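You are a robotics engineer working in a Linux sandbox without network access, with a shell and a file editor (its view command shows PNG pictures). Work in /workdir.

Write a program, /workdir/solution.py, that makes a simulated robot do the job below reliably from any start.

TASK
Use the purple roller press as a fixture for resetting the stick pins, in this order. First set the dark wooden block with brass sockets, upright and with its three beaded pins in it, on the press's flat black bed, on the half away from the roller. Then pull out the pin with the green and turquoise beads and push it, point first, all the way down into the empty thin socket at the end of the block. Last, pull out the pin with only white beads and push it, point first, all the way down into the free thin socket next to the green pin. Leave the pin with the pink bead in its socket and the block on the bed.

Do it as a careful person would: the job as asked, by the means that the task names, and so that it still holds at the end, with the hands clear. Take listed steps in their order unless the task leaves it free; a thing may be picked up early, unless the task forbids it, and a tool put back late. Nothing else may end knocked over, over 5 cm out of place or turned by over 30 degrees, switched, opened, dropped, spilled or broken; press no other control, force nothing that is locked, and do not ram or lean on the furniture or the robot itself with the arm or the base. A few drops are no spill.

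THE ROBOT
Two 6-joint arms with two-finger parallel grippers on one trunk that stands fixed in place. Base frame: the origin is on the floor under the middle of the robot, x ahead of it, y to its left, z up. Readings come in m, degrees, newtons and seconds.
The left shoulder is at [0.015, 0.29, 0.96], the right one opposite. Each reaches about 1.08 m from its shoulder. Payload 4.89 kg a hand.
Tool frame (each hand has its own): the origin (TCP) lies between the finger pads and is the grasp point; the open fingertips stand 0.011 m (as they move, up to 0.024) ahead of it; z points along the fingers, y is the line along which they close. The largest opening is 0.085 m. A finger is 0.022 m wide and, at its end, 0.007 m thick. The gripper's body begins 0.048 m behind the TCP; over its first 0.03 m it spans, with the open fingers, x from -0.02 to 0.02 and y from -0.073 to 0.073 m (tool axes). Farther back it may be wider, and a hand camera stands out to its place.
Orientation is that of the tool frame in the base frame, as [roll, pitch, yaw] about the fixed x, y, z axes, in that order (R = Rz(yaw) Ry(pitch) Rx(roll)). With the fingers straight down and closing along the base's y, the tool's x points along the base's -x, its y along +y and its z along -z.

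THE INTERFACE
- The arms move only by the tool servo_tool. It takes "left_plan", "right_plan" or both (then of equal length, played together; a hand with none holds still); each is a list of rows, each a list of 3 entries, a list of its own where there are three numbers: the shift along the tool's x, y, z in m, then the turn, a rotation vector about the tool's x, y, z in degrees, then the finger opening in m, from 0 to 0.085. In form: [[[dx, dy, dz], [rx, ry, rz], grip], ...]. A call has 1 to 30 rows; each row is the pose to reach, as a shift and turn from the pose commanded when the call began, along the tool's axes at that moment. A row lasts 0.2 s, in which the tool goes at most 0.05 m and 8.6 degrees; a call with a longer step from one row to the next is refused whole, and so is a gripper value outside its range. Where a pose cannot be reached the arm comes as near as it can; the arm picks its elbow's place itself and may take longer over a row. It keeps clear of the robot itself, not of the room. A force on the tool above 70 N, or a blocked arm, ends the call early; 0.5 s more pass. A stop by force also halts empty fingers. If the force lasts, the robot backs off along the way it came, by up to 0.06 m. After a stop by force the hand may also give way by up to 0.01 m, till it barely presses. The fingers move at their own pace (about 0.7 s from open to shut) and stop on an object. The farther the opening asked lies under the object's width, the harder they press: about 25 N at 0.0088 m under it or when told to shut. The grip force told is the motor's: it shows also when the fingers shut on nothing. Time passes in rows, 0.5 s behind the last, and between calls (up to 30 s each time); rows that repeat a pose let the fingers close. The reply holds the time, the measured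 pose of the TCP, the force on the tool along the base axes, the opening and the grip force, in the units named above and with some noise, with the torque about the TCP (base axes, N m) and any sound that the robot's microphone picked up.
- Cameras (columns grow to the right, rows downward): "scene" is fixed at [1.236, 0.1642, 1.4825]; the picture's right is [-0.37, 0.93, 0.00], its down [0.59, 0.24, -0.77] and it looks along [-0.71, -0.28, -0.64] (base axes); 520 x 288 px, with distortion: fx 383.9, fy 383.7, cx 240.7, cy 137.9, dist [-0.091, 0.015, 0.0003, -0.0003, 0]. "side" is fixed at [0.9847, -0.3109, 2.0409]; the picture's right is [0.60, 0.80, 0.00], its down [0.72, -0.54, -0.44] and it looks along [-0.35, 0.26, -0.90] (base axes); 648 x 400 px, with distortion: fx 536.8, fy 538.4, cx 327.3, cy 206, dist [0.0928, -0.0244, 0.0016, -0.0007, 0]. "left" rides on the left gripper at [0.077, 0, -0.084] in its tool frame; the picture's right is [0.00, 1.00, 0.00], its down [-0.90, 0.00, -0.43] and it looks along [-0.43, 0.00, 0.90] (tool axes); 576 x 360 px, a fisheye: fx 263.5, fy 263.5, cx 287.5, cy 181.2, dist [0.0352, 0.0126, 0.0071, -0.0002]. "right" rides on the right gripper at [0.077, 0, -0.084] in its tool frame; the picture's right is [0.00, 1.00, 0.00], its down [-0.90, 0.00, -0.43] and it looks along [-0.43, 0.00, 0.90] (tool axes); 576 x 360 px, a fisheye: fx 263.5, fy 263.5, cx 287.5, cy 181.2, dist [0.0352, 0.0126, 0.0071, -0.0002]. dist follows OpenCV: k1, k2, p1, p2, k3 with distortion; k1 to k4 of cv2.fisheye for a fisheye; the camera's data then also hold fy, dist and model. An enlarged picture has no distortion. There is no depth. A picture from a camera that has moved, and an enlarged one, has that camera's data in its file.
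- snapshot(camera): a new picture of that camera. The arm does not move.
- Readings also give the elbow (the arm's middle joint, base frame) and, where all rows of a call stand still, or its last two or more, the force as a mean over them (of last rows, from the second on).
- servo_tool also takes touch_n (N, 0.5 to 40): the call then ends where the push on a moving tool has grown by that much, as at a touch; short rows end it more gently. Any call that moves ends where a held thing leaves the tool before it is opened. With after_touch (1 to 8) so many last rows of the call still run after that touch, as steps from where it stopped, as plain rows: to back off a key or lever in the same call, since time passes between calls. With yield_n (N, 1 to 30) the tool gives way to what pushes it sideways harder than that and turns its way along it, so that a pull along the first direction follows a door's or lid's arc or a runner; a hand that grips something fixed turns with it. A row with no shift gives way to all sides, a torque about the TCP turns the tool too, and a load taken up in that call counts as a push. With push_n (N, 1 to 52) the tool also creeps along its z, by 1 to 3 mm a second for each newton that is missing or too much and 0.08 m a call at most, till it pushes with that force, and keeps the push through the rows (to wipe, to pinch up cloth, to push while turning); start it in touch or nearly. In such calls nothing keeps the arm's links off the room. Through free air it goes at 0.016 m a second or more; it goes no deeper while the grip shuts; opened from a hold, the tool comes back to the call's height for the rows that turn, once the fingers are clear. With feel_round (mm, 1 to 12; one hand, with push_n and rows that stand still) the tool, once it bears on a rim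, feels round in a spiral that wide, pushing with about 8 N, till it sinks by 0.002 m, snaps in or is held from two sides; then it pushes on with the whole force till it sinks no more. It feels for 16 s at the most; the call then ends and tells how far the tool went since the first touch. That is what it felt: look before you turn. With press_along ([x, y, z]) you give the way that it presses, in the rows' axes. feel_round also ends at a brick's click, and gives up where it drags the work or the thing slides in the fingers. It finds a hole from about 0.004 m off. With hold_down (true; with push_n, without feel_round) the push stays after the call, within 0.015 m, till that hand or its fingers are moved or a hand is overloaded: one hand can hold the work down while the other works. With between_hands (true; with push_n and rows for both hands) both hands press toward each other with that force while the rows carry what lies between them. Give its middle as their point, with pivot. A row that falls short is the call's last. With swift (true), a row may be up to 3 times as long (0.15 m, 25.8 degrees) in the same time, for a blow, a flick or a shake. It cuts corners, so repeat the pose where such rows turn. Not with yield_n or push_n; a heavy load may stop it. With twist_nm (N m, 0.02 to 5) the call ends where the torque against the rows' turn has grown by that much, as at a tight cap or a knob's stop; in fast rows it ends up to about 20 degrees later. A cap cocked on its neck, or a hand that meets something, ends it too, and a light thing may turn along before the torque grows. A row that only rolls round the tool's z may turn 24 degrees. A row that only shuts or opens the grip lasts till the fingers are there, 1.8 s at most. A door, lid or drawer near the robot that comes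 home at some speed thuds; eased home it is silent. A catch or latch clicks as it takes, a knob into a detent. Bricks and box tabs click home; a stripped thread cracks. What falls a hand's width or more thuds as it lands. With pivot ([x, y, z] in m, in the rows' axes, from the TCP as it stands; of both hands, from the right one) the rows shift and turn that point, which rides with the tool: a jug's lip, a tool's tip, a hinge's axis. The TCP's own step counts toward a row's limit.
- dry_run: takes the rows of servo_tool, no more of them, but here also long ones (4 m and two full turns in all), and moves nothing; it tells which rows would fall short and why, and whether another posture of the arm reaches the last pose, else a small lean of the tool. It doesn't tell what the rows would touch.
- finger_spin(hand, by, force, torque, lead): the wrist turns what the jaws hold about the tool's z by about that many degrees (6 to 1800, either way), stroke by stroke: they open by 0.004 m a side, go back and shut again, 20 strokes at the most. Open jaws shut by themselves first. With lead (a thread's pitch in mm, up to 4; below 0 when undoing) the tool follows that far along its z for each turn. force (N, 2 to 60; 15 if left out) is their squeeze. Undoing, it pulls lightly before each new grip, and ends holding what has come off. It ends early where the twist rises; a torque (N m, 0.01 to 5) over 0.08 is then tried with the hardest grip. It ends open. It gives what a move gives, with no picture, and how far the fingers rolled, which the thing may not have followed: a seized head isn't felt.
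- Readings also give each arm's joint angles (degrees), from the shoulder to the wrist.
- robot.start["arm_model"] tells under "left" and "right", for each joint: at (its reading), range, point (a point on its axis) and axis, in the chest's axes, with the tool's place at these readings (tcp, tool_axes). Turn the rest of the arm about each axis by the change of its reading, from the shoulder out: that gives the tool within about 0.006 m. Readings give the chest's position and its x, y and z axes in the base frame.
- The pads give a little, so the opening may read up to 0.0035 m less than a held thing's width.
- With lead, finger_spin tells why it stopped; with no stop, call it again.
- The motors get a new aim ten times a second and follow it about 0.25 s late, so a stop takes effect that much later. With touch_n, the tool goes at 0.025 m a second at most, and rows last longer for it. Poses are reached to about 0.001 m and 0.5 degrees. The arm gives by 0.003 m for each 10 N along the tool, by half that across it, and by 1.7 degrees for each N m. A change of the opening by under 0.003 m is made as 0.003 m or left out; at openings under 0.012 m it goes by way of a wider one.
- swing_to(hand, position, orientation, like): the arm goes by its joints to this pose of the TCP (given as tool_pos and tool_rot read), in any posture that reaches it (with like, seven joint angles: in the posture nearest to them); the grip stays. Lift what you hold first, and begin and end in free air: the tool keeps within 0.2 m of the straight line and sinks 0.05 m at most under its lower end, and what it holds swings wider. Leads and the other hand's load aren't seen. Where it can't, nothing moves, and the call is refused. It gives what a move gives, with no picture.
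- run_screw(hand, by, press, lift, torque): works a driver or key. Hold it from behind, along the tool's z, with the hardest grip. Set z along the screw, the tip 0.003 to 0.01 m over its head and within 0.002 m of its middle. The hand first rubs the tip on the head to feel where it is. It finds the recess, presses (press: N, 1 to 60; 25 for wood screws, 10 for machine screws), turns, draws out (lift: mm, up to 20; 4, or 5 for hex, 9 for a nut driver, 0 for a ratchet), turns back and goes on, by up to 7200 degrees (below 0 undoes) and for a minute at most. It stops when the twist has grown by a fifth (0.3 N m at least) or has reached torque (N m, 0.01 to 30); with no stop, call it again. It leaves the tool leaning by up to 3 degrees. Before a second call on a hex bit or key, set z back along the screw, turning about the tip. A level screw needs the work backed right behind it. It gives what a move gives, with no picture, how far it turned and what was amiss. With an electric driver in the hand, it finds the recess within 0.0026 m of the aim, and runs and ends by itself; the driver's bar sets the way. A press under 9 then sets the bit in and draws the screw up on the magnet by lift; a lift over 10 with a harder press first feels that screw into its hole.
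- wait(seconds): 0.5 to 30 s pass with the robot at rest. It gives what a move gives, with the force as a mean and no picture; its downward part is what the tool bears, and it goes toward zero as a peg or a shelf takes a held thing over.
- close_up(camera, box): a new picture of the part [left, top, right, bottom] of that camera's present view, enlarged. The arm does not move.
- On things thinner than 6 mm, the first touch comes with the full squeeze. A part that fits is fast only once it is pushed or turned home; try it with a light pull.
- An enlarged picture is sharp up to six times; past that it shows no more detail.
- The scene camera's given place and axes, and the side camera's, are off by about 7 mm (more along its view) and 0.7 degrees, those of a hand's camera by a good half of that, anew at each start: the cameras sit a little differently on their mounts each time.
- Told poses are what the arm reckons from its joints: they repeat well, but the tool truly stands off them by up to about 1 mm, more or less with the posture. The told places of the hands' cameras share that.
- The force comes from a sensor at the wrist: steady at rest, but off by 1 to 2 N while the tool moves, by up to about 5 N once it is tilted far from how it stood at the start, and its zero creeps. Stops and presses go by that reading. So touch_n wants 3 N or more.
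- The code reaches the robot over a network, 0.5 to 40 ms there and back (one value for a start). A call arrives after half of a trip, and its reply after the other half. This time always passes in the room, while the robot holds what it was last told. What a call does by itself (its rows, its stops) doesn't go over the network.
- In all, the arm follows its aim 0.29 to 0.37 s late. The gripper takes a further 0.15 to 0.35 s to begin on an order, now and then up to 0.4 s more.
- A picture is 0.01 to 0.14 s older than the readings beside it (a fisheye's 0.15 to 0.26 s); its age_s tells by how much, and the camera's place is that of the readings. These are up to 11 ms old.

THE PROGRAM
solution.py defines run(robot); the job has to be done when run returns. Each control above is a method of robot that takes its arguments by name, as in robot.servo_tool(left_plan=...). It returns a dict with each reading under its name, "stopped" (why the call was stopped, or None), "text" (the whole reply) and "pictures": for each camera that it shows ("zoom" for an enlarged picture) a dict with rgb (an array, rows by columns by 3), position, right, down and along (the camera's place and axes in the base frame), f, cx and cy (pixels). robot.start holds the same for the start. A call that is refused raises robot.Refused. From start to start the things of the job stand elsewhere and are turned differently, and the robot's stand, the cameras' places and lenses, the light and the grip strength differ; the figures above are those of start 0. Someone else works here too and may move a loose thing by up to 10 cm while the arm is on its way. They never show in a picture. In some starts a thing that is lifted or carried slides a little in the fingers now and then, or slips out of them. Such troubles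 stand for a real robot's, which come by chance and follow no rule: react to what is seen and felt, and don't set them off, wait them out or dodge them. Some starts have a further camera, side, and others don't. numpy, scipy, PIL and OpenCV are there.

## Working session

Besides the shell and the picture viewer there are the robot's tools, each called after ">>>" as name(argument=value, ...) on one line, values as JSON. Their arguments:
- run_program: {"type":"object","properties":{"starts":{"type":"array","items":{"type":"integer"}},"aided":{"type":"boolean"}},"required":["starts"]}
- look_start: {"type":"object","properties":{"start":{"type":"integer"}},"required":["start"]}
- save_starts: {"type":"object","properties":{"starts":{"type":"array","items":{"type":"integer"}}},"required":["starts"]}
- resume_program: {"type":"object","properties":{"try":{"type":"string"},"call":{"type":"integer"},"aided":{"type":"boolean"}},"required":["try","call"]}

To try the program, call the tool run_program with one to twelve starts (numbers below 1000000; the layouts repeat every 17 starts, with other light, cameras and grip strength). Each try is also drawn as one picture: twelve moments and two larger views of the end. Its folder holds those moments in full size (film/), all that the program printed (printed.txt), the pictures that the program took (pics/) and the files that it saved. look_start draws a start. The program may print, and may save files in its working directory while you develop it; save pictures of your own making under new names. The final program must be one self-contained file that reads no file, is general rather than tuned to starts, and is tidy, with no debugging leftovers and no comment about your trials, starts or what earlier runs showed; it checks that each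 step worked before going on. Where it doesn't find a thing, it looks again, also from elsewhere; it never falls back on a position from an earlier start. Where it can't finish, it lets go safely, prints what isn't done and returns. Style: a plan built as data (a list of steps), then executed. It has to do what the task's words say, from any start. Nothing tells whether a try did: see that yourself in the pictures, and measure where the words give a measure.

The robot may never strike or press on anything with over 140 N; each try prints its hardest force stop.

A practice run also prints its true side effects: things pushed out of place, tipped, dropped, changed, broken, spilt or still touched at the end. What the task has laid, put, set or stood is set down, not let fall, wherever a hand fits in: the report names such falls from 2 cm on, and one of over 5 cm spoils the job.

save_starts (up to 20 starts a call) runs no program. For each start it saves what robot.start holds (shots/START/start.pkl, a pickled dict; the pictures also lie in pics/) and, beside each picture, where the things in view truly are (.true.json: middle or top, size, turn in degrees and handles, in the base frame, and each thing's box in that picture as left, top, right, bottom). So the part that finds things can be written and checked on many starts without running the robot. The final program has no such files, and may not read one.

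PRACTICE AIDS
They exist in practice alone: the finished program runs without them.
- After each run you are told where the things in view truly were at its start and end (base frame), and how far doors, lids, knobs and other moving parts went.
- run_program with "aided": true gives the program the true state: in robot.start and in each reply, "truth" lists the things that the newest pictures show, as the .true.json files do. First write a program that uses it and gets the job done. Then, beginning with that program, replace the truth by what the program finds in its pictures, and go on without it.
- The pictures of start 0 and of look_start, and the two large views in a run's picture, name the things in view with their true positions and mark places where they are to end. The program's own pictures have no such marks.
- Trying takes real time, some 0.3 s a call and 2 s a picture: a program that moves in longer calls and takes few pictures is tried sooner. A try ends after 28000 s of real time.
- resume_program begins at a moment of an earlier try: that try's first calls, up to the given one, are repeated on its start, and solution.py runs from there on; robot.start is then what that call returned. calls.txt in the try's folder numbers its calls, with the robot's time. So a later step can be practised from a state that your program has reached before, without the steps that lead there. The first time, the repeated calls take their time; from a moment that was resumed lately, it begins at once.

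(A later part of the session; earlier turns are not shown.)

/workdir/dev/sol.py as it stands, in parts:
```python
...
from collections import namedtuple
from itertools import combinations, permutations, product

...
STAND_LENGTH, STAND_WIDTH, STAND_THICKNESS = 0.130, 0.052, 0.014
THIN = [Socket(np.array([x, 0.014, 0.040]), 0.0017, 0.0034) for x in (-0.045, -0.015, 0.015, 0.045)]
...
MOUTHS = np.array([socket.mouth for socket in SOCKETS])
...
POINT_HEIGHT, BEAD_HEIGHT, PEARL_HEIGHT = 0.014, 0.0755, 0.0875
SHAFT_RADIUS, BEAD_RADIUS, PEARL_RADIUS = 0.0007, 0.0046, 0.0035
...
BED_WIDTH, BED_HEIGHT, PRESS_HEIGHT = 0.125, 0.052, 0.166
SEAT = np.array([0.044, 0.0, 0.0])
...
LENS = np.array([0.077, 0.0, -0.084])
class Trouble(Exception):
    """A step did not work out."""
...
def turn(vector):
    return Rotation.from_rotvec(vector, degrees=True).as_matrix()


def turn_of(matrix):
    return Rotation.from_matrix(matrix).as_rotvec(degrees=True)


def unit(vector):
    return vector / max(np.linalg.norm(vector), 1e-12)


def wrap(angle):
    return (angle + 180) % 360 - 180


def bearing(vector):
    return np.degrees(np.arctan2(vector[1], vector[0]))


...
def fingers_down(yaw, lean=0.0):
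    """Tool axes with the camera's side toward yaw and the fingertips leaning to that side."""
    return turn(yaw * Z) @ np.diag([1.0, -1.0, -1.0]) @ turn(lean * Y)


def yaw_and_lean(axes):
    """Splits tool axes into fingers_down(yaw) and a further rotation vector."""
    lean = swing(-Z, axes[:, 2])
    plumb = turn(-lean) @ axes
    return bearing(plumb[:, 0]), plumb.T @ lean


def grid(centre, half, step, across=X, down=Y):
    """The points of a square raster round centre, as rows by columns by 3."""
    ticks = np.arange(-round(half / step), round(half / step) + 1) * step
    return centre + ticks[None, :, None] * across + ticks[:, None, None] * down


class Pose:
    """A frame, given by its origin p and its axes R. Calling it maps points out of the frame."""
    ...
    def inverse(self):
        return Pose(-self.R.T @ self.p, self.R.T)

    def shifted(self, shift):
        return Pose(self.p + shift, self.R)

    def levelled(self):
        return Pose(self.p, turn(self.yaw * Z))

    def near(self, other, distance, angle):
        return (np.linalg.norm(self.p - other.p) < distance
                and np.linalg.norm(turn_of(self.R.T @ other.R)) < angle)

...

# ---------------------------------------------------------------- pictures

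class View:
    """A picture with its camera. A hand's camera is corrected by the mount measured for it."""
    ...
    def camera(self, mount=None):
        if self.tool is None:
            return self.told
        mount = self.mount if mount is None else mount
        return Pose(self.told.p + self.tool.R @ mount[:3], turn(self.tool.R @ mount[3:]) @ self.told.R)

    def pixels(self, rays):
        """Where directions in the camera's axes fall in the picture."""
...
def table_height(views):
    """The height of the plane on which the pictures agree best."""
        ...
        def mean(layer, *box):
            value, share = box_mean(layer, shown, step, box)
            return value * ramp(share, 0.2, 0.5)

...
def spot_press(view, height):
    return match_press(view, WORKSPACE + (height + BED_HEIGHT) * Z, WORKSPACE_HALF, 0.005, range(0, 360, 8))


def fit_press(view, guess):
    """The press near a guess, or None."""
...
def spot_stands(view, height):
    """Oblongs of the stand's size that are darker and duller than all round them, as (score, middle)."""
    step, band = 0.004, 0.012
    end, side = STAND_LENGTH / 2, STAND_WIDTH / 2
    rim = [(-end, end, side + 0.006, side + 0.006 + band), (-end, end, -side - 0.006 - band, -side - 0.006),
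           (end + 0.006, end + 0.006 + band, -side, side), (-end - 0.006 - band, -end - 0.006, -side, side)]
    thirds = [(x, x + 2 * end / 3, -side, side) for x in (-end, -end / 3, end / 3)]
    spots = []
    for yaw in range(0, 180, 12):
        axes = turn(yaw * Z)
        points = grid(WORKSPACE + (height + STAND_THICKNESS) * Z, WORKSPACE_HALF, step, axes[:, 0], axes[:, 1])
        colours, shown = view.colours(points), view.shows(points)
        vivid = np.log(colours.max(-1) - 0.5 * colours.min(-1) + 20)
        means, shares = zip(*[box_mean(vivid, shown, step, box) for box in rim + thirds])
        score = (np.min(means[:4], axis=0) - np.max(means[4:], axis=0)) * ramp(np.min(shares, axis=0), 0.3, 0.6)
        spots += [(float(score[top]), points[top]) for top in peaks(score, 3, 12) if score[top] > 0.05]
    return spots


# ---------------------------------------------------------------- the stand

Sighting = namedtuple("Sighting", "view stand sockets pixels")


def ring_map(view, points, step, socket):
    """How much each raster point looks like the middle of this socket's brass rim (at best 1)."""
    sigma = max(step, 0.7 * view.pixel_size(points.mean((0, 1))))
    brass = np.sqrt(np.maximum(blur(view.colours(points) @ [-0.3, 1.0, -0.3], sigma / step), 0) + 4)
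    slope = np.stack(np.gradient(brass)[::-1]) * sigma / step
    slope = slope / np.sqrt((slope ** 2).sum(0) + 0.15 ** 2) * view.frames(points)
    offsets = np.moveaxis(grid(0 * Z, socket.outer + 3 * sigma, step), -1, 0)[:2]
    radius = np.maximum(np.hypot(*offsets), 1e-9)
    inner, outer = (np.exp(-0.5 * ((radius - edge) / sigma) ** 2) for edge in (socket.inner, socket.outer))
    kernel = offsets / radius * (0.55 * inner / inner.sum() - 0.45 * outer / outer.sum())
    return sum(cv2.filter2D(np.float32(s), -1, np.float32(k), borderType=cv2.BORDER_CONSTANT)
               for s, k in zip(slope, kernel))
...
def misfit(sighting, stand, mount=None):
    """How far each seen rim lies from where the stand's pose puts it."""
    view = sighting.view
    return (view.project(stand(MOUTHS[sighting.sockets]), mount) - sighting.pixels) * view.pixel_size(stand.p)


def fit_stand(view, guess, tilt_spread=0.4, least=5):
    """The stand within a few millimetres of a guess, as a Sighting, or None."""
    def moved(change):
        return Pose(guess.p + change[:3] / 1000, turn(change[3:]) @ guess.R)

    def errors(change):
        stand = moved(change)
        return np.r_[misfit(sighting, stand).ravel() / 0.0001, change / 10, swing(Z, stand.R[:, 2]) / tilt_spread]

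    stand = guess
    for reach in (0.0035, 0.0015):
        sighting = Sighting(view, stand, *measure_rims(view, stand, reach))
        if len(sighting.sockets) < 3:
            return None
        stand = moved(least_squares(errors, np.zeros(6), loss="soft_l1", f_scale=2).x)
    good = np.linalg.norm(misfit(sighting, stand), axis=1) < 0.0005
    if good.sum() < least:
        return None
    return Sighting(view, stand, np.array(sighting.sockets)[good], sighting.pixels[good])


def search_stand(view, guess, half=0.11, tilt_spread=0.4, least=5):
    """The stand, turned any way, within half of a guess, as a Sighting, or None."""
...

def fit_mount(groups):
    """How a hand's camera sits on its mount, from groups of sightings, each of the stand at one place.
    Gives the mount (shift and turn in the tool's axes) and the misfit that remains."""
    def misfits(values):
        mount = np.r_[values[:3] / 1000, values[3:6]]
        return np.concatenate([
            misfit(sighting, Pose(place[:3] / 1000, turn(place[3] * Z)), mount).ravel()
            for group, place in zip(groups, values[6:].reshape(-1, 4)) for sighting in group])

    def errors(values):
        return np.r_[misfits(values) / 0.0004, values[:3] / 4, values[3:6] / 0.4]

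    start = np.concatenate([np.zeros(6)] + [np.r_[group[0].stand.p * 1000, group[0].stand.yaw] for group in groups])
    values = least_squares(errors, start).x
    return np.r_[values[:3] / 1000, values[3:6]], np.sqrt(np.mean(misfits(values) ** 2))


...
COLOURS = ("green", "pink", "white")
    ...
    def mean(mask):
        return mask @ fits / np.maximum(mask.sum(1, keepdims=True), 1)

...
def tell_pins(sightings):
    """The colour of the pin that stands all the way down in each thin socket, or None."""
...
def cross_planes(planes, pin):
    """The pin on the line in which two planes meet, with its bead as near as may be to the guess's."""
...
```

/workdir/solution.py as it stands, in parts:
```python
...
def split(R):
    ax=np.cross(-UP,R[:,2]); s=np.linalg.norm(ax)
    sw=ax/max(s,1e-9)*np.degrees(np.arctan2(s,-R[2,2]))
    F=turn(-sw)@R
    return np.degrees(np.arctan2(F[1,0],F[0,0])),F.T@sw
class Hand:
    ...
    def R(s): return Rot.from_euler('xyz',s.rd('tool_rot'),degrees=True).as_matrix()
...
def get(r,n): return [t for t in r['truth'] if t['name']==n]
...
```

```bash
cd /workdir && python3 - <<'EOF'
import re
p='src/b_vision.py'; s=open(p).read()
i=s.index('def fit_mount')
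s=s[:i]+'''def fit_mount(sightings):
    """How a hand's camera sits on its mount, from sightings of the stand at one place.
    Gives the mount (shift and turn in the tool's axes), the stand's pose and the misfit that remains."""
    def unpack(values):
        return np.r_[values[:3] / 1000, values[3:6]], Pose(values[6:9] / 1000, turn(values[9] * Z))

    def misfits(values):
        mount, stand = unpack(values)
        return np.concatenate([misfit(sighting, stand, mount).ravel() for sighting in sightings])

    def errors(values):
        return np.r_[misfits(values) / 0.0004, values[:3] / 4, values[3:6] / 0.4]

    first = sightings[0].stand
    best = least_squares(errors, np.r_[np.zeros(6), first.p * 1000, first.yaw]).x
    return (*unpack(best), np.sqrt(np.mean(misfits(best) ** 2)))


'''
open(p,'w').write(s)
EOF
cat > src/d_hand.py <<'EOF'
# ---------------------------------------------------------------- the hands

WIDE_OPEN = 0.085
WRIST_OFFSET = 0.134
SIGHT = turn(-14 * Y) @ Z


class Hand:
    """One arm with its gripper and its camera. pose is what was last read, aim what was last commanded."""

    def __init__(self, robot, name):
        self.robot, self.name = robot, name
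        self.base = np.array(robot.start["arm_model"][name]["point"][0])
        self.read(robot.start)
        self.aim, self.opening = self.pose, min(self.gap, WIDE_OPEN)
        self.optics = View(robot.start["pictures"][name])
        self.camera = self.pose.inverse() @ self.optics.told
        self.mount = np.zeros(6)

    def read(self, reply):
        axes = Rotation.from_euler("xyz", reply[f"{self.name}_tool_rot"], degrees=True).as_matrix()
        self.pose, self.gap = Pose(reply[f"{self.name}_tool_pos"], axes), reply[f"{self.name}_finger_gap"]

    def angles(self, pose):
        """The yaw and the lean of a pose, with the yaw counted within the wrist's range."""
        offset = (pose.p - self.base)[:2]
        askew = np.degrees(np.arcsin(min(WRIST_OFFSET / np.linalg.norm(offset), 1)))
        middle = 180 + bearing(offset) + np.sign(self.base[1]) * askew
        yaw, lean = yaw_and_lean(pose.R)
        return np.r_[middle + wrap(yaw - middle), lean]

    def path(self, goal, pace, turning):
        """Poses on the straight way to goal, at most pace and turning apart."""
        start, end = (np.r_[pose.p, self.angles(pose)] for pose in (self.aim, goal))
        way = end - start
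        count = 1 + int(max(np.linalg.norm(way[:3]) / pace, np.linalg.norm(way[3:]) / turning))
        return [Pose(stop[:3], fingers_down(stop[3]) @ turn(stop[4:])) for stop in np.linspace(start, end, count + 1)[1:]]

    def plan(self, poses):
        steps = [self.aim.inverse() @ pose for pose in poses]
        return {f"{self.name}_plan": [[step.p.tolist(), turn_of(step.R).tolist(), float(self.opening)] for step in steps]}

    def reaches(self, goal):
        reply = self.robot.dry_run(**self.plan(self.path(goal, 0.1, 20)))
        return not reply.get(f"{self.name} hand would fall short")

    def play(self, poses, touch=None):
        """Runs through the poses in one call. Tells whether a touch ended it."""
        reply = self.robot.servo_tool(**self.plan(poses), **({"touch_n": touch} if touch else {}))
        self.read(reply)
        if reply["stopped"] or not self.pose.near(poses[-1], 0.006, 3):
            self.aim = self.pose
            if touch and "as much as was asked" in (reply["stopped"] or ""):
                return True
            raise Trouble(reply["stopped"] or f"the {self.name} hand fell short of its aim")
        error = poses[-1].inverse() @ self.pose
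        self.aim = poses[-1] @ Pose(error.p / 3, turn(turn_of(error.R) / 3))
        return False

    def move(self, goal, pace=0.04, touch=None):
        """Goes straight to goal, by pace in each row. Tells whether a touch of that force stopped it."""
        while len(poses := self.path(goal, pace, 6)) > 26:
            if self.play(poses[:26], touch):
                return True
        return self.play(poses + [goal] * 2, touch)

    def rise(self, height):
        if self.pose.p[2] < height - 0.005:
            self.move(self.aim.at_height(height), pace=0.02)

    def grip(self, opening):
        if opening != self.opening:
            self.opening = opening
            self.play([self.aim] * 4)

    def snapshot(self):
        return View(self.robot.snapshot(camera=self.name)["pictures"][self.name], self.pose, self.mount, self.gap)

    def zoom(self, point, half):
        """An enlarged picture of what lies within half of a point."""
        ray = (self.pose @ self.camera).inverse()(point)
        corner = np.array(self.optics.rgb.shape[1::-1])
        size = int(np.clip(self.optics.picture["f"] * np.arctan(half / np.linalg.norm(ray)), corner[0] / 12, corner[1] / 2))
        middle = np.clip(self.optics.pixels(ray), size, corner - size).astype(int)
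        reply = self.robot.close_up(camera=self.name, box=np.r_[middle - size, middle + size].tolist())
        return View(reply["pictures"]["zoom"], self.pose, self.mount, self.gap)

    def look(self, point, yaw, lean, distance, half):
        """Brings the camera to that distance from a point and takes an enlarged picture of it.
        Where the arm is too short for that, the hand looks from nearer to its shoulder."""
        inward = unit(np.cross(point - self.base, Z))
        for retreat in (0, 8, 16, 24, 32):
            axes = turn(retreat * inward) @ fingers_down(yaw, lean)
            post = Pose(point - axes @ (LENS + distance * SIGHT), axes)
            if self.reaches(post):
                self.move(post)
                return self.zoom(point, half)
        raise Trouble(f"the {self.name} hand can't get a view of {point.round(2)}")


EOF
cat > src/e_job.py <<'EOF'
# ---------------------------------------------------------------- the job

# Places of the left and the right hand from which the table is looked over, one pair for each look.
SURVEY_HEIGHT = 1.12
SURVEY_POSTS = [((0.62, 0.38), (0.70, -0.20)), ((0.50, 0.36), (0.58, -0.34)), ((0.72, 0.42), (0.62, -0.04))]

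# Ways to take the stand across its width, leaning away from the pins: at its empty end, else at the other.
Grasp = namedtuple("Grasp", "along lean")
GRASPS = [Grasp(0.038, 18), Grasp(-0.062, 30)]
GRASP_HEIGHT, STAND_OPENING = 0.024, 0.070
CARRY_HEIGHT, HOVER = 0.045, 0.018

# The press's outline as boxes [x0, x1, y0, y1], and a place beside it where there is room to turn the stand.
PRESS_OUTLINE = [(0.0, 0.27, -0.065, 0.065), (0.06, 0.27, -0.09, 0.09), (0.13, 0.22, -0.17, 0.17)]
SIDING = np.array([0.02, 0.185, 0.0])

# A pin is held by its lower bead and carried with its point this much higher than in a socket.
PIN_GRIP, PIN_OPENING, PIN_LIFT = 0.074, 0.022, 0.037
SOCKET_DEPTH = THIN[0].mouth[2] - POINT_HEIGHT
MIDDLE = MOUTHS.mean(0)


class Job:
    """The steps of the job, and what is known of the scene between them."""

    def __init__(self, robot):
        self.robot = robot
        self.left, self.right = Hand(robot, "left"), Hand(robot, "right")
        self.posts = cycle(SURVEY_POSTS)
        self.views = []
        self.table = self.press = self.press_from_left = self.stand = None
        self.pins = None    # the colour of the pin in each thin socket
        self.row = None     # the thin sockets, counted from the end that was empty
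        self.hold = None    # the tool's pose in the frame of what it holds
        self.source = None  # the socket out of which the held pin came

    # ------------------------------------------------------------ finding things

    def survey(self):
        for hand, post in zip((self.left, self.right), next(self.posts)):
            hand.rise(SURVEY_HEIGHT)
            hand.grip(WIDE_OPEN)
            hand.move(Pose([*post, SURVEY_HEIGHT], fingers_down(180)))
        fixed = [name for name in ("scene", "side") if name in self.robot.start["pictures"]]
        self.views = [self.left.snapshot(), self.right.snapshot()]
        self.views += [View(self.robot.snapshot(camera=name)["pictures"][name]) for name in fixed]
        if self.row is None:
            self.table = table_height(self.views)

    def find_stand(self):
        places = likely_stands(self.views, self.table)
        if self.stand:
            places.insert(1, self.stand.p)
        for place in places:
            guess = Pose(place).at_height(self.table)
            with suppress(Trouble):
                view = self.right.look(guess(MIDDLE), 180, 0, 0.39, 0.1)
                for rise, spread in ((0, UPRIGHT), (0.04, UPRIGHT), (-0.04, UPRIGHT), (0.01, TILTED)):
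                    if sighting := search_stand(view, guess.shifted(rise * Z), tilt_spread=spread):
                        self.stand = sighting.stand
                        return
        raise Trouble("the block is not to be seen")

    def sight_stand(self, view, least=5):
        """Finds the stand in a picture, at or near its last place."""
        sighting = (fit_stand(view, self.stand, UPRIGHT, least) or search_stand(view, self.stand.levelled())
                    or fit_stand(view, self.stand, TILTED))
        if sighting is None:
            raise Trouble("the block is not where it was")
        self.stand = sighting.stand
        return sighting

    def look_at_stand(self, twist=0, lean=-28):
        """Looks at the stand from across its rows, or from twist further round."""
        across = 185 + (self.stand.yaw - 185) % 180 - 90
        return self.sight_stand(self.right.look(self.stand(MIDDLE + 0.01 * Z), across + twist, lean, 0.245, 0.085))

    def measure_stand(self):
        """Tells the pins apart. The first time, three views of the stand also calibrate the right camera."""
        if self.row is not None:
            self.pins = tell_pins([self.look_at_stand()])
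            return
        sightings = [self.look_at_stand(60, 0), self.look_at_stand(), self.look_at_stand(-60, 0)]
        mount, stand, error = fit_mount(sightings)
        if error > 0.00045:
            raise Trouble("the views of the block don't agree")
        self.right.mount[:], self.stand, self.table = mount, stand, stand.p[2]
        self.pins = tell_pins([sighting._replace(stand=stand) for sighting in sightings])
        if set(self.pins) != {None, *COLOURS} or None in self.pins[1:-1]:
            raise Trouble(f"expected three pins and an empty end socket, but saw {self.pins}")
        self.row = [0, 1, 2, 3] if self.pins[0] is None else [3, 2, 1, 0]

    def find_press(self):
        for _, guess in sorted((spot_press(view, self.table) for view in self.views), key=lambda spot: -spot[0]):
            with suppress(Trouble):
                if guess and (press := fit_press(self.right.look(guess(0.06 * X), guess.yaw + 180, 0, 0.33, 0.16), guess)):
                    self.press = press
                    return
        if not (self.press and self.on_bed()):
            raise Trouble("the press is not to be seen")

    def post_observer(self):
        view = self.left.look(self.press(SEAT + 0.06 * Z), self.press.yaw - 60 * self.side, -33, 0.37, 0.2)
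        self.press_from_left = None if self.on_bed() else fit_press(view, self.press)

    def confirm_press(self):
        """Follows the press if the left camera shows that it has been moved."""
        if self.press_from_left is None:
            return
        seen = fit_press(self.left.zoom(self.press(SEAT + 0.06 * Z), 0.2), self.press_from_left)
        if seen is None:
            raise Trouble("the press is not where it was")
        if not seen.near(self.press_from_left, 0.008, 5):
            self.press, self.press_from_left = seen @ self.press_from_left.inverse() @ self.press, seen

    def confirm_stand(self):
        """Makes sure from where the right hand is that the stand has stayed in its place."""
        before = self.stand
        sighting = self.sight_stand(self.right.zoom(before(MIDDLE), 0.075), least=4)
        if not self.stand.near(before, 0.004, 4):
            raise Trouble("the block has been moved")
        return sighting

    @property
    def side(self):
        """Which way along the press's y the robot's right lies."""
        return -1 if self.press.R[1, 1] > 0 else 1

    def on_bed(self):
        x, y, z = self.press.inverse()(self.stand.p)
        return 0 < x < 0.15 and abs(y) < BED_WIDTH / 2 and abs(z) < 0.006

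    def seated(self):
        """Whether the stand is upright on the half of the bed that lies away from the roller."""
        if self.press is None or self.hold is not None or not self.on_bed():
            return False
        return np.linalg.norm(self.stand.p - self.press(SEAT)) < 0.012 and self.stand.tilt < 3

    # ------------------------------------------------------------ holding things

    def held(self):
        """The pose of the thing in the right hand."""
        return self.right.pose @ self.hold.inverse()

    def take(self, thing, widths):
        self.right.grip(0.0)
        if not widths[0] < self.right.gap < widths[1]:
            raise Trouble(f"the fingers closed to {self.right.gap:.4f} m, which is not a proper hold")
        self.hold = thing.inverse() @ self.right.pose

    def bring(self, place, pace=0.02, touch=None):
        """Moves the held thing to a pose. Tells whether a touch stopped it."""
        touched = self.right.move(place @ self.hold, pace, touch)
        if self.right.gap < 0.0005:
            raise Trouble("the fingers are empty")
        return touched

    def release(self):
        """Opens the fingers just enough and draws them off along their length."""
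        self.right.grip(STAND_OPENING if self.right.gap > PIN_OPENING + 0.004 else PIN_OPENING)
        self.hold = self.source = None
        self.right.move(self.right.aim @ Pose(-0.05 * Z), pace=0.01)
        self.right.rise(self.table + PRESS_HEIGHT + 0.06)

    # ------------------------------------------------------------ the stand

    def grasp_stand(self):
        hand = self.right
        for grasp in GRASPS:
            along = grasp.along * np.sign(THIN[self.row[0]].mouth[0])
            hold = Pose([along, 0, GRASP_HEIGHT], fingers_down(180 if along > 0 else 0, grasp.lean))
            ready = self.stand @ hold @ Pose(-0.1 * Z)
            above = ready.at_height(max(ready.p[2], self.table + PRESS_HEIGHT + 0.03))
            if hand.reaches(above) and hand.reaches(self.stand @ hold):
                break
        else:
            raise Trouble("the block is out of reach")
        hand.move(above)
        hand.grip(STAND_OPENING)
        hand.move(ready, pace=0.02)
        self.confirm_stand()
        if hand.move(self.stand @ hold, pace=0.005, touch=6):
            raise Trouble("the hand met something on its way to the block")
        self.confirm_stand()
        self.take(self.stand, (STAND_WIDTH - 0.005, STAND_WIDTH + 0.003))

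    def sight_held_stand(self):
        """Measures how the stand now lies in the fingers."""
        view = self.right.zoom(self.held()(MIDDLE), 0.075)
        for sag in (0, 4, -4, 8, -8, 13, -13, 19, -19):
            pads = self.right.pose @ Pose(0.015 * Z)
            guess = pads @ Pose(0 * Z, turn(sag * Y)) @ pads.inverse() @ self.held()
            if sighting := fit_stand(view, guess, TILTED, least=4):
                self.stand, self.hold = sighting.stand, sighting.stand.inverse() @ self.right.pose
                return
        raise Trouble("the block has shifted in the fingers")

    def seat(self):
        """Where the held stand is to go: across the bed, with the hand on the right."""
        return self.press @ Pose(SEAT, turn(90 * self.side * np.sign(self.hold.p[0]) * Z))

    def clear_of_press(self, start, end):
        points = self.press.inverse()(np.linspace(start, end, 30))[:, :2]
        return all(np.linalg.norm(points - np.clip(points, box[::2], box[1::2]), axis=1).min() > 0.08
                   for box in PRESS_OUTLINE)

    def carry_stand(self):
        """Carries the stand low over the table, turns it beside the press and brings it in over the bed."""
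        self.confirm_press()
        start, seat = self.stand.levelled(), self.seat()
        over_bed = seat.p[2] + HOVER
        if start.near(seat, 0.07, 30):
            route = [start.at_height(over_bed)]
        else:
            siding = self.press(SIDING * [1, self.side, 1])
            height = self.table + (CARRY_HEIGHT if self.clear_of_press(start.p, siding) else PRESS_HEIGHT + HOVER)
            route = [pose.at_height(height) for pose in (start, Pose(siding, start.R), Pose(siding, seat.R))]
            route.append(route[-1].at_height(over_bed))
        for place in route:
            self.bring(place)
            self.sight_held_stand()
        self.confirm_press()
        self.bring(self.seat().shifted(HOVER * Z))

    def lower_stand(self):
        self.sight_held_stand()
        for _ in range(3):
            self.bring(self.seat().shifted(0.01 * Z), pace=0.005)
            touched = self.bring(self.seat().shifted(-0.006 * Z), pace=0.0015, touch=4)
            self.sight_held_stand()
            if touched and self.stand.near(self.seat(), 0.005, 2.5):
                self.release()
                return
        raise Trouble("the block doesn't come to rest on the bed")

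    def inspect(self, *colours):
        """Checks that the stand is on its seat, with pins of these colours in a row from its end."""
        sightings = []
        for twist in (0, -25, 25):
            sightings.append(self.look_at_stand(twist))
            if not self.seated():
                raise Trouble("the block is not on its half of the bed")
            self.pins = tell_pins(sightings)
            if set(self.pins) == {None, *COLOURS}:
                break
        if any(self.pins[socket] != colour for socket, colour in zip(self.row, colours)):
            raise Trouble(f"from the end, the sockets hold {[self.pins[socket] for socket in self.row]}")

    def align_observer(self):
        """Corrects the left camera's place so that it sees the stand where the right one does."""
        view = self.left.zoom(self.stand(MIDDLE), 0.07)
        guesses = [self.stand.shifted(shift) for shift in grid(0 * Z, 0.012, 0.004).reshape(-1, 3)]
        sighting = search_stand(view, self.stand, 0.08) or next(filter(None, (fit_stand(view, g) for g in guesses)), None)
        if sighting is None or not sighting.stand.near(self.stand, 0.025, 4):
            raise Trouble("the left camera doesn't see the block")
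        self.left.mount[:3] += (self.stand(MIDDLE) - sighting.stand(MIDDLE)) @ self.left.pose.R

    # ------------------------------------------------------------ the pins

    def pin_in(self, socket, lift=0.0):
        """The pose of a pin (origin at its point, z along it) that is lifted that far off a socket's bottom."""
        return self.stand @ Pose(THIN[socket].mouth + (lift - SOCKET_DEPTH) * Z)

    def in_place(self, colour, place):
        return self.pins[self.row[place]] == colour

    def pull_pin(self, colour, place):
        if colour not in self.pins or self.pins[self.row[place]] is not None:
            raise Trouble(f"the {colour} pin can't be moved while the sockets hold {self.pins}")
        hand, source = self.right, self.pins.index(colour)
        axes = fingers_down(self.press.yaw - 145 * self.side)
        hand.grip(PIN_OPENING)
        hand.move(Pose(self.pin_in(source, PIN_GRIP + 0.045).p, axes), pace=0.02)
        self.confirm_stand()
        if hand.move(Pose(self.pin_in(source, PIN_GRIP).p, axes), pace=0.004, touch=5):
            raise Trouble(f"the fingers met something on their way to the {colour} pin")
        self.take(self.pin_in(source), (BEAD_RADIUS, 2 * BEAD_RADIUS + 0.003))
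        self.source = source
        self.bring(self.pin_in(source, PIN_LIFT), pace=0.005)

    def sight_pin(self):
        """Measures with both cameras how the pin lies in the fingers. Gives its pose in the stand's frame."""
        right = self.confirm_stand()
        view = self.left.zoom(self.stand(MIDDLE + 0.015 * Z), 0.07)
        left = fit_stand(view, self.stand, least=4) or Sighting(view, self.stand, [], [])
        guess = self.stand.inverse() @ self.held()
        hidden = max(THIN[0].mouth[2] - guess.p[2], 0) + 0.004
        planes = [shaft_plane(left, guess, (hidden, 0.038), 0.009), shaft_plane(right, guess, (hidden, 0.048), 0.005)]
        if min(score for _, _, score in planes) < 0.35:
            raise Trouble("the pin's shaft is not to be seen below the fingers")
        pin = cross_planes(planes, guess)
        self.hold = (self.stand @ pin).inverse() @ self.right.pose
        return pin

    def push_into(self, socket):
        """Carries the held pin round the other pins to a socket and pushes it down to the bottom."""
        def miss(pin):
            return np.linalg.norm(pin.inverse()(THIN[socket].mouth)[:2])

        aside = self.stand.R @ (-0.018 * Y)
        hover = self.pin_in(socket, PIN_LIFT)
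        for place in (self.held().at_height(hover.p[2]), self.held().at_height(hover.p[2]).shifted(aside), hover.shifted(aside)):
            self.bring(place, pace=0.01)
        for _ in range(8):
            self.bring(self.pin_in(socket, PIN_LIFT), pace=0.005)
            pin = self.sight_pin()
            if miss(pin) > 0.0012 or pin.tilt > 2:
                continue
            self.bring(self.pin_in(socket, PIN_LIFT - 0.003), pace=0.005)
            entered = not self.bring(self.pin_in(socket, SOCKET_DEPTH - 0.007), pace=0.0015, touch=3.5)
            if entered and miss(self.sight_pin()) < THIN[socket].inner + 0.0005:
                if self.bring(self.pin_in(socket, -0.008), pace=0.0015, touch=5):
                    self.release()
                    return
            self.bring(self.held().at_height(hover.p[2]), pace=0.005)
        raise Trouble("the pin doesn't go into its socket")

    def insert_pin(self, colour, place):
        source = self.source
        self.push_into(self.row[place])
        self.pins[source], self.pins[self.row[place]] = None, colour

    # ------------------------------------------------------------ ending

    def let_go(self):
        """Puts down what the right hand holds, a pin into the socket it came from, and draws the hand off."""
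        if self.table is None or (self.hold is None and self.right.pose.p[2] > self.table + PRESS_HEIGHT):
            return
        if self.hold is not None and self.source is None:
            self.stand = self.held()
        if self.source is not None and self.right.gap > 0.0005:
            with suppress(Trouble):
                self.push_into(self.source)
                return
        if self.hold is not None and self.right.gap > 0.0005:
            with suppress(Trouble):
                self.bring(self.held().at_height(self.table - 0.004), pace=0.002, touch=4)
        self.release()

    def withdraw(self):
        for hand in (self.left, self.right):
            hand.rise(SURVEY_HEIGHT)


# ---------------------------------------------------------------- the plan

Step = namedtuple("Step", "what action arguments unless back_to", defaults=((), None, "look over the table"))
CHECK = "check the block on the bed"

PLAN = [
    Step("look over the table", Job.survey),
    Step("find the block", Job.find_stand),
    Step("measure the block and tell its pins apart", Job.measure_stand),
    Step("find the press", Job.find_press, unless=Job.seated),
    Step("point the left camera at the bed", Job.post_observer),
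    Step("grasp the block", Job.grasp_stand, unless=Job.seated),
    Step("carry the block to the press", Job.carry_stand, unless=Job.seated),
    Step("set the block down on the bed", Job.lower_stand, unless=Job.seated),
    Step(CHECK, Job.inspect),
    Step("align the left camera on the block", Job.align_observer),
    Step("pull out the green pin", Job.pull_pin, ("green", 0), Job.in_place, CHECK),
    Step("push the green pin into the end socket", Job.insert_pin, ("green", 0), Job.in_place, CHECK),
    Step("check the green pin", Job.inspect, ("green",), back_to=CHECK),
    Step("pull out the white pin", Job.pull_pin, ("white", 1), Job.in_place, CHECK),
    Step("push the white pin into the socket next to it", Job.insert_pin, ("white", 1), Job.in_place, CHECK),
    Step("check all three pins", Job.inspect, ("green", "white", "pink"), back_to=CHECK),
    Step("take the hands away", Job.withdraw),
]
MOST_SETBACKS = 8


def run(robot):
    job = Job(robot)
    names = [step.what for step in PLAN]
    index = furthest = setbacks = 0
    while index < len(PLAN):
        step = PLAN[index]
        try:
            if not (step.unless and step.unless(job, *step.arguments)):
                step.action(job, *step.arguments)
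            index += 1
            furthest = max(furthest, index)
        except (Trouble, robot.Refused) as trouble:
            print(f"Could not {step.what}: {trouble}")
            with suppress(Trouble, robot.Refused):
                job.let_go()
            setbacks += 1
            if setbacks > MOST_SETBACKS:
                with suppress(Trouble, robot.Refused):
                    job.withdraw()
                print("Not done: " + "; ".join(names[index:]))
                return
            index = names.index(step.back_to)
    print("Done: the block is on the bed, with the green pin at its end and the white pin next to that.")
EOF
python3 - <<'EOF'
p='/workdir/src/a_geom.py'; s=open(p).read()
s=s.replace("from itertools import combinations, permutations, product","from contextlib import suppress\nfrom itertools import combinations, cycle, permutations, product")
s=s.replace("    def levelled(self):","    def at_height(self, height):\n        return Pose([*self.p[:2], height], self.R)\n\n    def levelled(self):")
open(p,'w').write(s)
p='/workdir/src/b_vision.py'; s=open(p).read()
s=s.replace('''    return spots


''','''    return spots


def likely_stands(views, height):
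    """The few places at which the pictures together most suggest the stand, best first."""
    spots = [spot_stands(view, height) for view in views]

    def support(place):
        return sum(max((score for score, middle in seen if np.linalg.norm(middle - place) < 0.04), default=0)
                   for seen in spots)

    places = []
    for _, place in sorted((spot for seen in spots for spot in seen), key=lambda spot: -spot[0] / 4 - support(spot[1])):
        if all(np.linalg.norm(place - other) > 0.07 for other in places):
            places.append(place)
    return places[:5]


''')
s=s.replace('Sighting = namedtuple("Sighting", "view stand sockets pixels")\n','Sighting = namedtuple("Sighting", "view stand sockets pixels")\nUPRIGHT, TILTED = 0.4, 15\n').replace('tilt_spread=0.4','tilt_spread=UPRIGHT')
open(p,'w').write(s)
EOF
cat > dev/hook.py <<'EOF'


# ---- dev hook
import builtins, pickle, time, traceback, functools
np.set_printoptions(precision=4, suppress=True, linewidth=200)
LOG = open('log.txt', 'w'); SHOTS = []; TRUTH = {}
def log(*a):
    LOG.write(' '.join(map(str, a)) + '\n'); LOG.flush()
def print(*a):
    log('!!', *a); builtins.print(' '.join(map(str, a))[:130])
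def fmt(v):
    if isinstance(v, Pose): return f'P{v.p.round(4)} y{v.yaw:.1f} t{v.tilt:.1f}'
    if isinstance(v, Sighting): return f'S{list(map(int, v.sockets))} ' + fmt(v.stand)
    if isinstance(v, (tuple, list)): return '(' + ', '.join(map(fmt, v)) + ')'
    if isinstance(v, float): return f'{v:.5f}'
    return str(v)
class Spy:
    def __init__(s, r): s.r = r; s.start = r.start; s.Refused = r.Refused; s.n = 0; s.last = None
    def __getattr__(s, name):
        def call(**k):
            s.n += 1
            r = getattr(s.r, name)(**k)
            if name == 'servo_tool':
                h = 'left' if 'left_plan' in k else 'right'
                log(f"  #{s.n} {r['time_s']} {h[0]}", r[h + '_tool_pos'], r[h + '_tool_rot'], 'F', r[h + '_contact_force'], 'gap', r[h + '_finger_gap'], (r['stopped'] or '')[:90])
            elif name == 'dry_run':
                if 'every row is in reach' not in r['text']: log(f'  #{s.n} dry', r['text'][:200].replace('\n', ' '))
            else: log(f'  #{s.n}', name, k)
            if 'truth' in r:
                t = [(x['name'][:6], x['centre'], x['yaw'], x['tilt']) for x in r['truth'] if x['name'] in ('stick pin stand', 'beaded stick pin', 'roller press')]
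                if t != s.last and t: log('     T', t); s.last = t
            return r
        return call
def traced(f, before=False):
    @functools.wraps(f)
    def g(*a, **k):
        if before: log('==', f.__name__, a[1:])
        t = time.process_time(); r = f(*a, **k)
        if not before: log('    ', f.__name__, fmt(r)[:300], f'{time.process_time() - t:.1f}s')
        return r
    return g
for _n in 'table_height likely_stands fit_press fit_stand fit_mount tell_pins cross_planes'.split() + list(globals().get('EXTRA_TRACE', [])):
    globals()[_n] = traced(globals()[_n])
_sp = shaft_plane
def shaft_plane(*a):
    r = _sp(*a); log('     shaft', round(r[2], 2)); return r
_hs = head_scores
def head_scores(*a):
    r = _hs(*a); log('     head', r.max(0).round(2)); return r
_vi = View.__init__
def _init(s, picture, tool=None, mount=None, gap=0.0):
    _vi(s, picture, tool, mount, gap)
    SHOTS.append(dict(n=SPY.n, tool=None if tool is None else (tool.p, tool.R), mount=None if mount is None else mount.copy(), gap=gap,
                      state={k: (v.p, v.R) if isinstance(v, Pose) else v for k, v in vars(JOB[0]).items() if k in ('table', 'press', 'stand', 'hold', 'pins')} if JOB else {}))
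View.__init__ = _init
JOB = []
_ji = Job.__init__
def _jinit(s, r): _ji(s, r); JOB.append(s)
Job.__init__ = _jinit
PLAN[:] = [s._replace(action=traced(s.action, True)) for s in PLAN]
_run = run
def run(robot):
    global SPY
    SPY = Spy(robot)
    try: _run(SPY)
    except Exception: log(traceback.format_exc()); raise
    finally: pickle.dump(SHOTS, open('shots.pkl', 'wb'))
EOF
cat > dev/build.sh <<'EOF'
#!/bin/bash
cd /workdir; cat src/*.py > dev/sol.py; cat dev/sol.py "$@" > solution.py; python3 -c "import ast;ast.parse(open('solution.py').read())"; python3 -m pyflakes dev/sol.py 2>/dev/null; wc -l solution.py
EOF
chmod +x dev/build.sh; dev/build.sh dev/hook.py; python3 --version
```

```text
1080 solution.py
Python 3.13.15
```

>>> run_program(starts=[0], aided=true)

```text
start 0: the program ran to its end; ended at 307 s after 188 calls; force stops 0; side effects: none; picture: runs/008_start0/film.png
truly, at the start (base frame, m): stick pin stand middle [0.691, -0.097, 0.78], turned 169.0 degrees; bed of the roller press top [0.628, 0.172, 0.812], turned -45.0 degrees; beaded stick pin middle [0.673, -0.109, 0.812], turned 170.0 degrees; narrow socket of the pin stand top [0.644, -0.102, 0.774], turned 169.0 degrees; beaded stick pin middle [0.732, -0.12, 0.812], turned 169.0 degrees; narrow socket of the pin stand top [0.674, -0.108, 0.774], turned 169.0 degrees; spray bottle trigger middle [0.405, 0.276, 0.985], turned to -0.0 degrees (shut 0.0, open 20.0); press bed middle [0.637, 0.181, 0.806], slid to 0.0 (shut 0.0, open 0.165); sprung roller yoke middle [0.695, 0.239, 0.853], slid to -0.0 (shut 0.0, open 0.009); sponge middle [0.46, 0.177, 0.776]; press roller middle [0.695, 0.239, 0.832], turned to -0.0 degrees (shut 0.0, open 360.0); roller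 press middle [0.696, 0.237, 0.843], turned -45.0 degrees; press crank middle [0.779, 0.155, 0.833], turned to 0.0 degrees (shut 0.0, open 360.0); spray bottle middle [0.396, 0.311, 0.895], turned 105.0 degrees; beaded stick pin middle [0.703, -0.115, 0.812], turned 170.0 degrees; rubber stamp middle [0.849, -0.283, 0.774], turned -45.0 degrees
truly, at the end (base frame, m): stick pin stand middle [0.605, 0.15, 0.832], turned -45.0 degrees; bed of the roller press top [0.628, 0.172, 0.812], turned -45.0 degrees; beaded stick pin middle [0.648, 0.129, 0.864], turned -86.0 degrees; narrow socket of the pin stand top [0.647, 0.128, 0.826], turned -45.0 degrees; beaded stick pin middle [0.626, 0.147, 0.864], turned 79.0 degrees; narrow socket of the pin stand top [0.626, 0.149, 0.826], turned -45.0 degrees; spray bottle trigger middle [0.405, 0.276, 0.985], turned to -0.0 degrees (shut 0.0, open 20.0); beaded stick pin middle [0.603, 0.172, 0.864], turned 42.0 degrees; sprung roller yoke middle [0.695, 0.239, 0.853], slid to -0.0 (shut 0.0, open 0.009); spray bottle middle [0.396, 0.311, 0.895], turned 105.0 degrees; press roller middle [0.695, 0.239, 0.832], turned to -0.0 degrees (shut 0.0, open 360.0); press bed middle [0.637, 0.181, 0.806], slid to 0.0 (shut 0.0, open 0.165); roller press middle [0.696, 0.237, 0.843], turned -45.0 degrees; press crank middle [0.779, 0.155, 0.833], turned to 0.0 degrees (shut 0.0, open 360.0); sponge middle [0.46, 0.177, 0.776]; chain-nose pliers middle [0.544, 0.463, 0.764], turned 37.0 degrees
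truly, parts that move: spray bottle trigger turns from 0 (shut) to 20 (open) degrees: -0 at the start, -0 to -0 on the way, -0 at the end; press bed slides from 0 (shut) to 165 (open) mm: 0 at the start, 0 to 0 on the way, 0 at the end; sprung roller yoke slides from 0 (shut) to 9 (open) mm: -0 at the start, -0 to -0 on the way, -0 at the end; press roller turns from 0 (shut) to 360 (open) degrees: -0 at the start, -0 to -0 on the way, -0 at the end; press crank turns from 0 (shut) to 360 (open) degrees: 0 at the start, 0 to 0 on the way, 0 at the end; pliers arm turns from 0 (shut) to 26 (open) degrees: -0 at the start, -0 to -0 on the way, -0 at the end
Could not carry the block to the press: stopped in row 4 (right hand): the held thing left the tool; the commanded pose is now the
Could not carry the block to the press: stopped in row 4 (right hand): the held thing left the tool; the commanded pose is now the
Done: the block is on the bed, with the green pin at its end and the white pin next to that.
```

```bash
cd /workdir && grep -v "head\|^     T" runs/008_start0/log.txt | cut -c1-170 | head -120
```

```text
== survey ()
  #1 2.3 l [0.5498, 0.1087, 1.1196] [180.0, 0.0, -180.0] F [-0.4, 0.0, 0.1] gap 0.0851 
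  #2 5.0 l [0.62, 0.3802, 1.12] [180.0, 0.0, -180.0] F [0.1, -0.6, 0.8] gap 0.0851 
  #3 6.5 r [0.6649, -0.3883, 1.1202] [180.0, 0.0, 180.0] F [0.2, 0.1, -0.1] gap 0.0851 
  #4 8.6 r [0.7, -0.1997, 1.1193] [180.0, 0.0, 180.0] F [0.2, -0.5, -0.1] gap 0.0851 
  #5 snapshot {'camera': 'left'}
  #6 snapshot {'camera': 'right'}
  #7 snapshot {'camera': 'scene'}
  #8 snapshot {'camera': 'side'}
     table_height 0.74400 1.9s
== find_stand ()
     likely_stands ([ 0.6891 -0.0875  0.758 ], [0.4508 0.1807 0.758 ], [ 0.8958 -0.3208  0.758 ], [0.6753 0.2827 0.758 ], [0.5238 0.4606 0.758 ]) 3.2s
  #10 15.8 r [0.6715, -0.0841, 1.0768] [180.0, 0.0, 180.0] F [-0.4, 0.4, 0.4] gap 0.0851 
  #11 close_up {'camera': 'right', 'box': [220, 62, 352, 194]}
     fit_stand S[0, 1, 2, 3, 4, 5, 6] P[ 0.6965 -0.0938  0.7516] y169.8 t0.1 0.1s
== measure_stand ()
  #13 22.2 r [0.6824, -0.0856, 0.9536] [179.9, 0.0, -40.3] F [-0.7, -0.1, 0.3] gap 0.0851 
  #14 close_up {'camera': 'right', 'box': [199, 41, 373, 215]}
     fit_stand None 0.1s
     fit_stand S[1, 2, 3, 4, 5, 6] P[ 0.6844 -0.0933  0.7519] y169.8 t0.3 0.1s
  #16 26.3 r [0.6734, -0.1523, 0.9444] [-179.9, 28.1, -100.1] F [-0.1, -0.2, 0.9] gap 0.0851 
  #17 close_up {'camera': 'right', 'box': [199, 41, 373, 215]}
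     fit_stand None 0.1s
     fit_stand S[0, 1, 2, 3, 4, 5, 6] P[ 0.6904 -0.0869  0.7561] y170.0 t0.3 0.2s
  #19 30.5 r [0.7069, -0.084, 0.9579] [179.9, -0.1, -160.1] F [0.2, 0.1, 0.9] gap 0.0851 
  #20 close_up {'camera': 'right', 'box': [199, 41, 373, 215]}
     fit_stand None 0.1s
     fit_stand S[0, 1, 2, 3, 4, 5, 6] P[ 0.6958 -0.0927  0.7516] y169.8 t0.2 0.1s
     fit_mount ([ 0.006  -0.0008 -0.0083  0.1482  0.0722  0.0157], P[ 0.6903 -0.0964  0.7603] y169.8 t0.0, 0.00005) 0.0s
     tell_pins (white, pink, green, None) 0.2s
== find_press ()
  #22 38.1 r [0.6147, 0.1517, 1.0484] [180.0, -0.3, -132.0] F [0.4, -0.1, 0.3] gap 0.0851 
  #23 close_up {'camera': 'right', 'box': [168, 11, 404, 247]}
     fit_press P[0.5729 0.1176 0.8123] y45.0 t0.0 1.2s
== post_observer ()
  #25 43.1 l [0.5627, 0.3036, 1.0962] [-180.0, 33.1, 104.9] F [-1.3, 0.0, 2.2] gap 0.0851 
  #26 close_up {'camera': 'left', 'box': [155, 0, 415, 260]}
     fit_press P[0.5786 0.1289 0.8123] y45.2 t0.0 0.9s
== grasp_stand ()
  #29 49.4 r [0.623, -0.0844, 0.956] [-179.8, -18.1, -10.4] F [-0.1, 0.9, 0.1] gap 0.0851 
  #30 51.3 r [0.623, -0.0843, 0.9561] [-179.8, -18.1, -10.4] F [-0.3, 0.7, 0.3] gap 0.0699 
  #31 53.2 r [0.623, -0.0843, 0.8794] [-179.8, -18.1, -10.4] F [0.0, 0.4, 0.8] gap 0.0699 
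  #32 close_up {'camera': 'right', 'box': [191, 17, 391, 217]}
     fit_stand S[0, 1, 2, 3, 4, 5, 6] P[ 0.6901 -0.0958  0.76  ] y169.7 t0.2 0.1s
  #33 58.6 r [0.6524, -0.0884, 0.7839] [179.8, -18.3, -10.2] F [-0.1, 0.5, 0.3] gap 0.0699 
  #34 close_up {'camera': 'right', 'box': [116, 0, 476, 360]}
     fit_stand S[0, 1, 2, 3, 4, 5, 6] P[ 0.6901 -0.0957  0.76  ] y169.7 t0.2 0.2s
  #35 60.9 r [0.6524, -0.0885, 0.784] [179.7, -18.3, -10.2] F [0.3, 0.4, 0.3] gap 0.0521 
== carry_stand ()
  #36 close_up {'camera': 'left', 'box': [155, 0, 415, 260]}
     fit_press P[0.5786 0.1289 0.8123] y45.1 t0.0 1.2s
  #37 63.7 r [0.6523, -0.089, 0.8291] [179.7, -18.2, -10.2] F [-0.5, 0.3, -1.6] gap 0.0521 
  #38 close_up {'camera': 'right', 'box': [115, 0, 475, 360]}
     fit_stand S[0, 1, 2, 3, 4, 5, 6] P[ 0.6904 -0.0951  0.8048] y169.3 t0.1 0.2s
  #39 66.0 r [0.6796, 0.0071, 0.829] [179.7, -18.1, -9.8] F [-0.3, 0.5, -1.0] gap 0.0521 
  #40 close_up {'camera': 'right', 'box': [112, 0, 472, 360]}
     fit_stand S[0, 1, 2, 3, 4, 5, 6] P[0.7179 0.001  0.805 ] y169.8 t0.4 0.2s
  #41 72.2 r [0.7281, -0.0168, 0.8291] [179.6, -18.4, -164.9] F [-0.6, 0.0, -1.2] gap 0.0521 
  #42 75.3 r [0.7464, -0.0256, 0.8287] [-179.8, -18.3, 135.3] F [-0.9, -0.1, -0.5] gap 0.0521 
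  #43 close_up {'camera': 'right', 'box': [113, 0, 473, 360]}
     fit_stand S[0, 1, 2, 4, 5, 6] P[0.7178 0.0021 0.8045] y-45.0 t0.2 0.1s
  #44 77.0 r [0.7464, -0.0265, 0.8545] [-179.7, -18.1, 135.3] F [-0.1, -0.6, -0.1] gap 0.0372 stopped in row 4 (right hand): the held thing left the tool; the commanded p
!! Could not carry the block to the press: stopped in row 4 (right hand): the held thing left the tool; the commanded pose is now the measured one
  #45 78.2 r [0.7473, -0.0264, 0.8546] [-179.8, -18.1, 135.3] F [0.5, -0.2, 0.9] gap 0.0091 stopped in row 3 (right hand): the force on the tool changed by as much as was
  #46 80.1 r [0.7463, -0.0269, 0.8546] [-179.7, -18.1, 135.3] F [0.0, -0.6, 0.1] gap 0.022 
  #47 82.2 r [0.7573, -0.0373, 0.902] [-179.7, -18.1, 135.3] F [0.6, 0.2, 0.3] gap 0.022 
  #48 84.3 r [0.7574, -0.0373, 0.986] [-179.7, -18.1, 135.3] F [-0.4, -0.7, 0.1] gap 0.022 
== survey ()
  #49 85.8 l [0.5628, 0.3034, 1.1204] [179.9, 33.1, 105.0] F [-2.1, 0.3, 2.2] gap 0.0851 
  #50 89.7 l [0.5002, 0.3598, 1.1197] [-180.0, 0.1, -179.8] F [-0.4, -0.2, 0.4] gap 0.0851 
  #51 92.3 r [0.7564, -0.038, 1.1189] [-180.0, -17.9, 135.3] F [-0.8, 0.2, 0.6] gap 0.022 
  #52 95.0 r [0.7562, -0.0376, 1.1188] [-180.0, -17.9, 135.3] F [-0.9, 0.0, 0.1] gap 0.0847 
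  #53 97.9 r [0.5808, -0.3394, 1.1217] [-179.9, -0.2, -179.8] F [0.0, -0.1, -0.1] gap 0.0847 
  #54 snapshot {'camera': 'left'}
  #55 snapshot {'camera': 'right'}
  #56 snapshot {'camera': 'scene'}
  #57 snapshot {'camera': 'side'}
== find_stand ()
     likely_stands ([ 0.7188 -0.0226  0.7743], [ 0.3967 -0.3996  0.7743], [0.4573 0.176  0.7743], [0.6866 0.2821 0.7743], [ 0.8702 -0.3223  0.7743]) 2.2s
  #59 103.2 r [0.7018, -0.0189, 1.0934] [-179.9, -0.2, -179.8] F [-0.2, -0.2, 0.0] gap 0.0847 
  #60 close_up {'camera': 'right', 'box': [221, 63, 351, 193]}
     fit_stand S[0, 1, 2, 3, 4, 5, 6] P[ 0.7247 -0.0206  0.7598] y-49.5 t0.1 0.2s
== measure_stand ()
  #62 106.6 r [0.6845, -0.0554, 0.9527] [-180.0, 28.1, -139.6] F [-0.2, 0.1, 0.6] gap 0.0847 
  #63 close_up {'camera': 'right', 'box': [199, 40, 373, 214]}
     fit_stand S[0, 1, 2, 3, 4, 5, 6] P[ 0.7247 -0.0215  0.7604] y-49.3 t0.2 0.1s
     tell_pins (white, pink, green, None) 0.1s
== find_press ()
  #65 114.7 r [0.6066, 0.1726, 1.0486] [179.9, -0.1, -132.2] F [-0.4, -0.2, 0.2] gap 0.0847 
  #66 close_up {'camera': 'right', 'box': [168, 10, 404, 246]}
     fit_press P[0.5729 0.1177 0.8123] y45.3 t0.0 1.1s
== post_observer ()
  #68 119.6 l [0.5617, 0.3041, 1.097] [179.8, 32.8, 105.0] F [-1.9, 0.8, 2.0] gap 0.0851 
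  #69 close_up {'camera': 'left', 'box': [155, 0, 415, 260]}
     fit_press P[0.5784 0.129  0.8123] y45.2 t0.0 1.0s
== grasp_stand ()
  #72 125.1 r [0.7704, -0.0736, 0.9566] [-179.8, -18.4, 130.7] F [-0.1, -0.2, 0.3] gap 0.0847 
  #73 127.2 r [0.7704, -0.0735, 0.9567] [-179.7, -18.4, 130.7] F [-0.2, -0.4, 0.8] gap 0.0699 
  #74 129.1 r [0.7702, -0.074, 0.8796] [-179.9, -17.9, 130.8] F [-0.1, -0.7, 0.4] gap 0.0699 
  #75 close_up {'camera': 'right', 'box': [191, 15, 391, 215]}
     fit_stand S[0, 2, 3, 4, 5, 6] P[ 0.7243 -0.0219  0.7601] y-49.5 t0.2 0.1s
  #76 134.5 r [0.7494, -0.0508, 0.784] [-180.0, -18.2, 130.4] F [-0.1, -0.3, 1.2] gap 0.0699 
  #77 close_up {'camera': 'right', 'box': [113, 0, 473, 360]}
     fit_stand S[0, 2, 3, 4, 5, 6] P[ 0.7244 -0.0221  0.76  ] y-49.5 t0.2 0.2s
  #78 136.8 r [0.7493, -0.0509, 0.7842] [179.9, -18.2, 130.4] F [0.0, 0.0, 1.0] gap 0.0521 
== carry_stand ()
  #79 close_up {'camera': 'left', 'box': [155, 0, 415, 260]}
     fit_press P[0.5784 0.129  0.8123] y45.1 t0.0 1.2s
  #80 139.6 r [0.7492, -0.0508, 0.8293] [-180.0, -18.2, 130.4] F [0.2, -0.7, -0.8] gap 0.0521 
  #81 close_up {'camera': 'right', 'box': [113, 0, 473, 360]}
     fit_stand S[0, 2, 4, 5, 6] P[ 0.7241 -0.0224  0.8049] y-49.6 t0.3 0.2s
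  #82 141.2 r [0.7438, -0.0269, 0.8301] [-179.8, -17.9, 130.4] F [0.4, -0.9, 0.5] gap 0.0414 stopped in row 4 (right hand): the held thing left the tool; the commanded po
!! Could not carry the block to the press: stopped in row 4 (right hand): the held thing left the tool; the commanded pose is now the measured one
  #83 142.4 r [0.7441, -0.0266, 0.8304] [-179.8, -17.8, 130.4] F [0.4, -0.1, 1.4] gap 0.008 stopped in row 3 (right hand): the force on the tool changed by as much as was
  #84 144.3 r [0.7441, -0.0266, 0.8304] [-179.8, -17.8, 130.4] F [0.2, -0.5, 0.5] gap 0.022 
  #85 146.4 r [0.7536, -0.0389, 0.8778] [-179.8, -17.8, 130.4] F [0.6, -0.4, 0.6] gap 0.022 
  #86 148.7 r [0.7534, -0.0391, 0.986] [-179.8, -17.8, 130.4] F [-0.2, -0.1, 0.0] gap 0.022 
== survey ()
  #87 150.2 l [0.5615, 0.3038, 1.1209] [179.8, 32.8, 105.0] F [-1.7, 0.0, 2.1] gap 0.0851 
  #88 154.1 l [0.7206, 0.42, 1.1202] [179.7, 0.1, 179.9] F [0.5, -0.5, 0.1] gap 0.0851 
```

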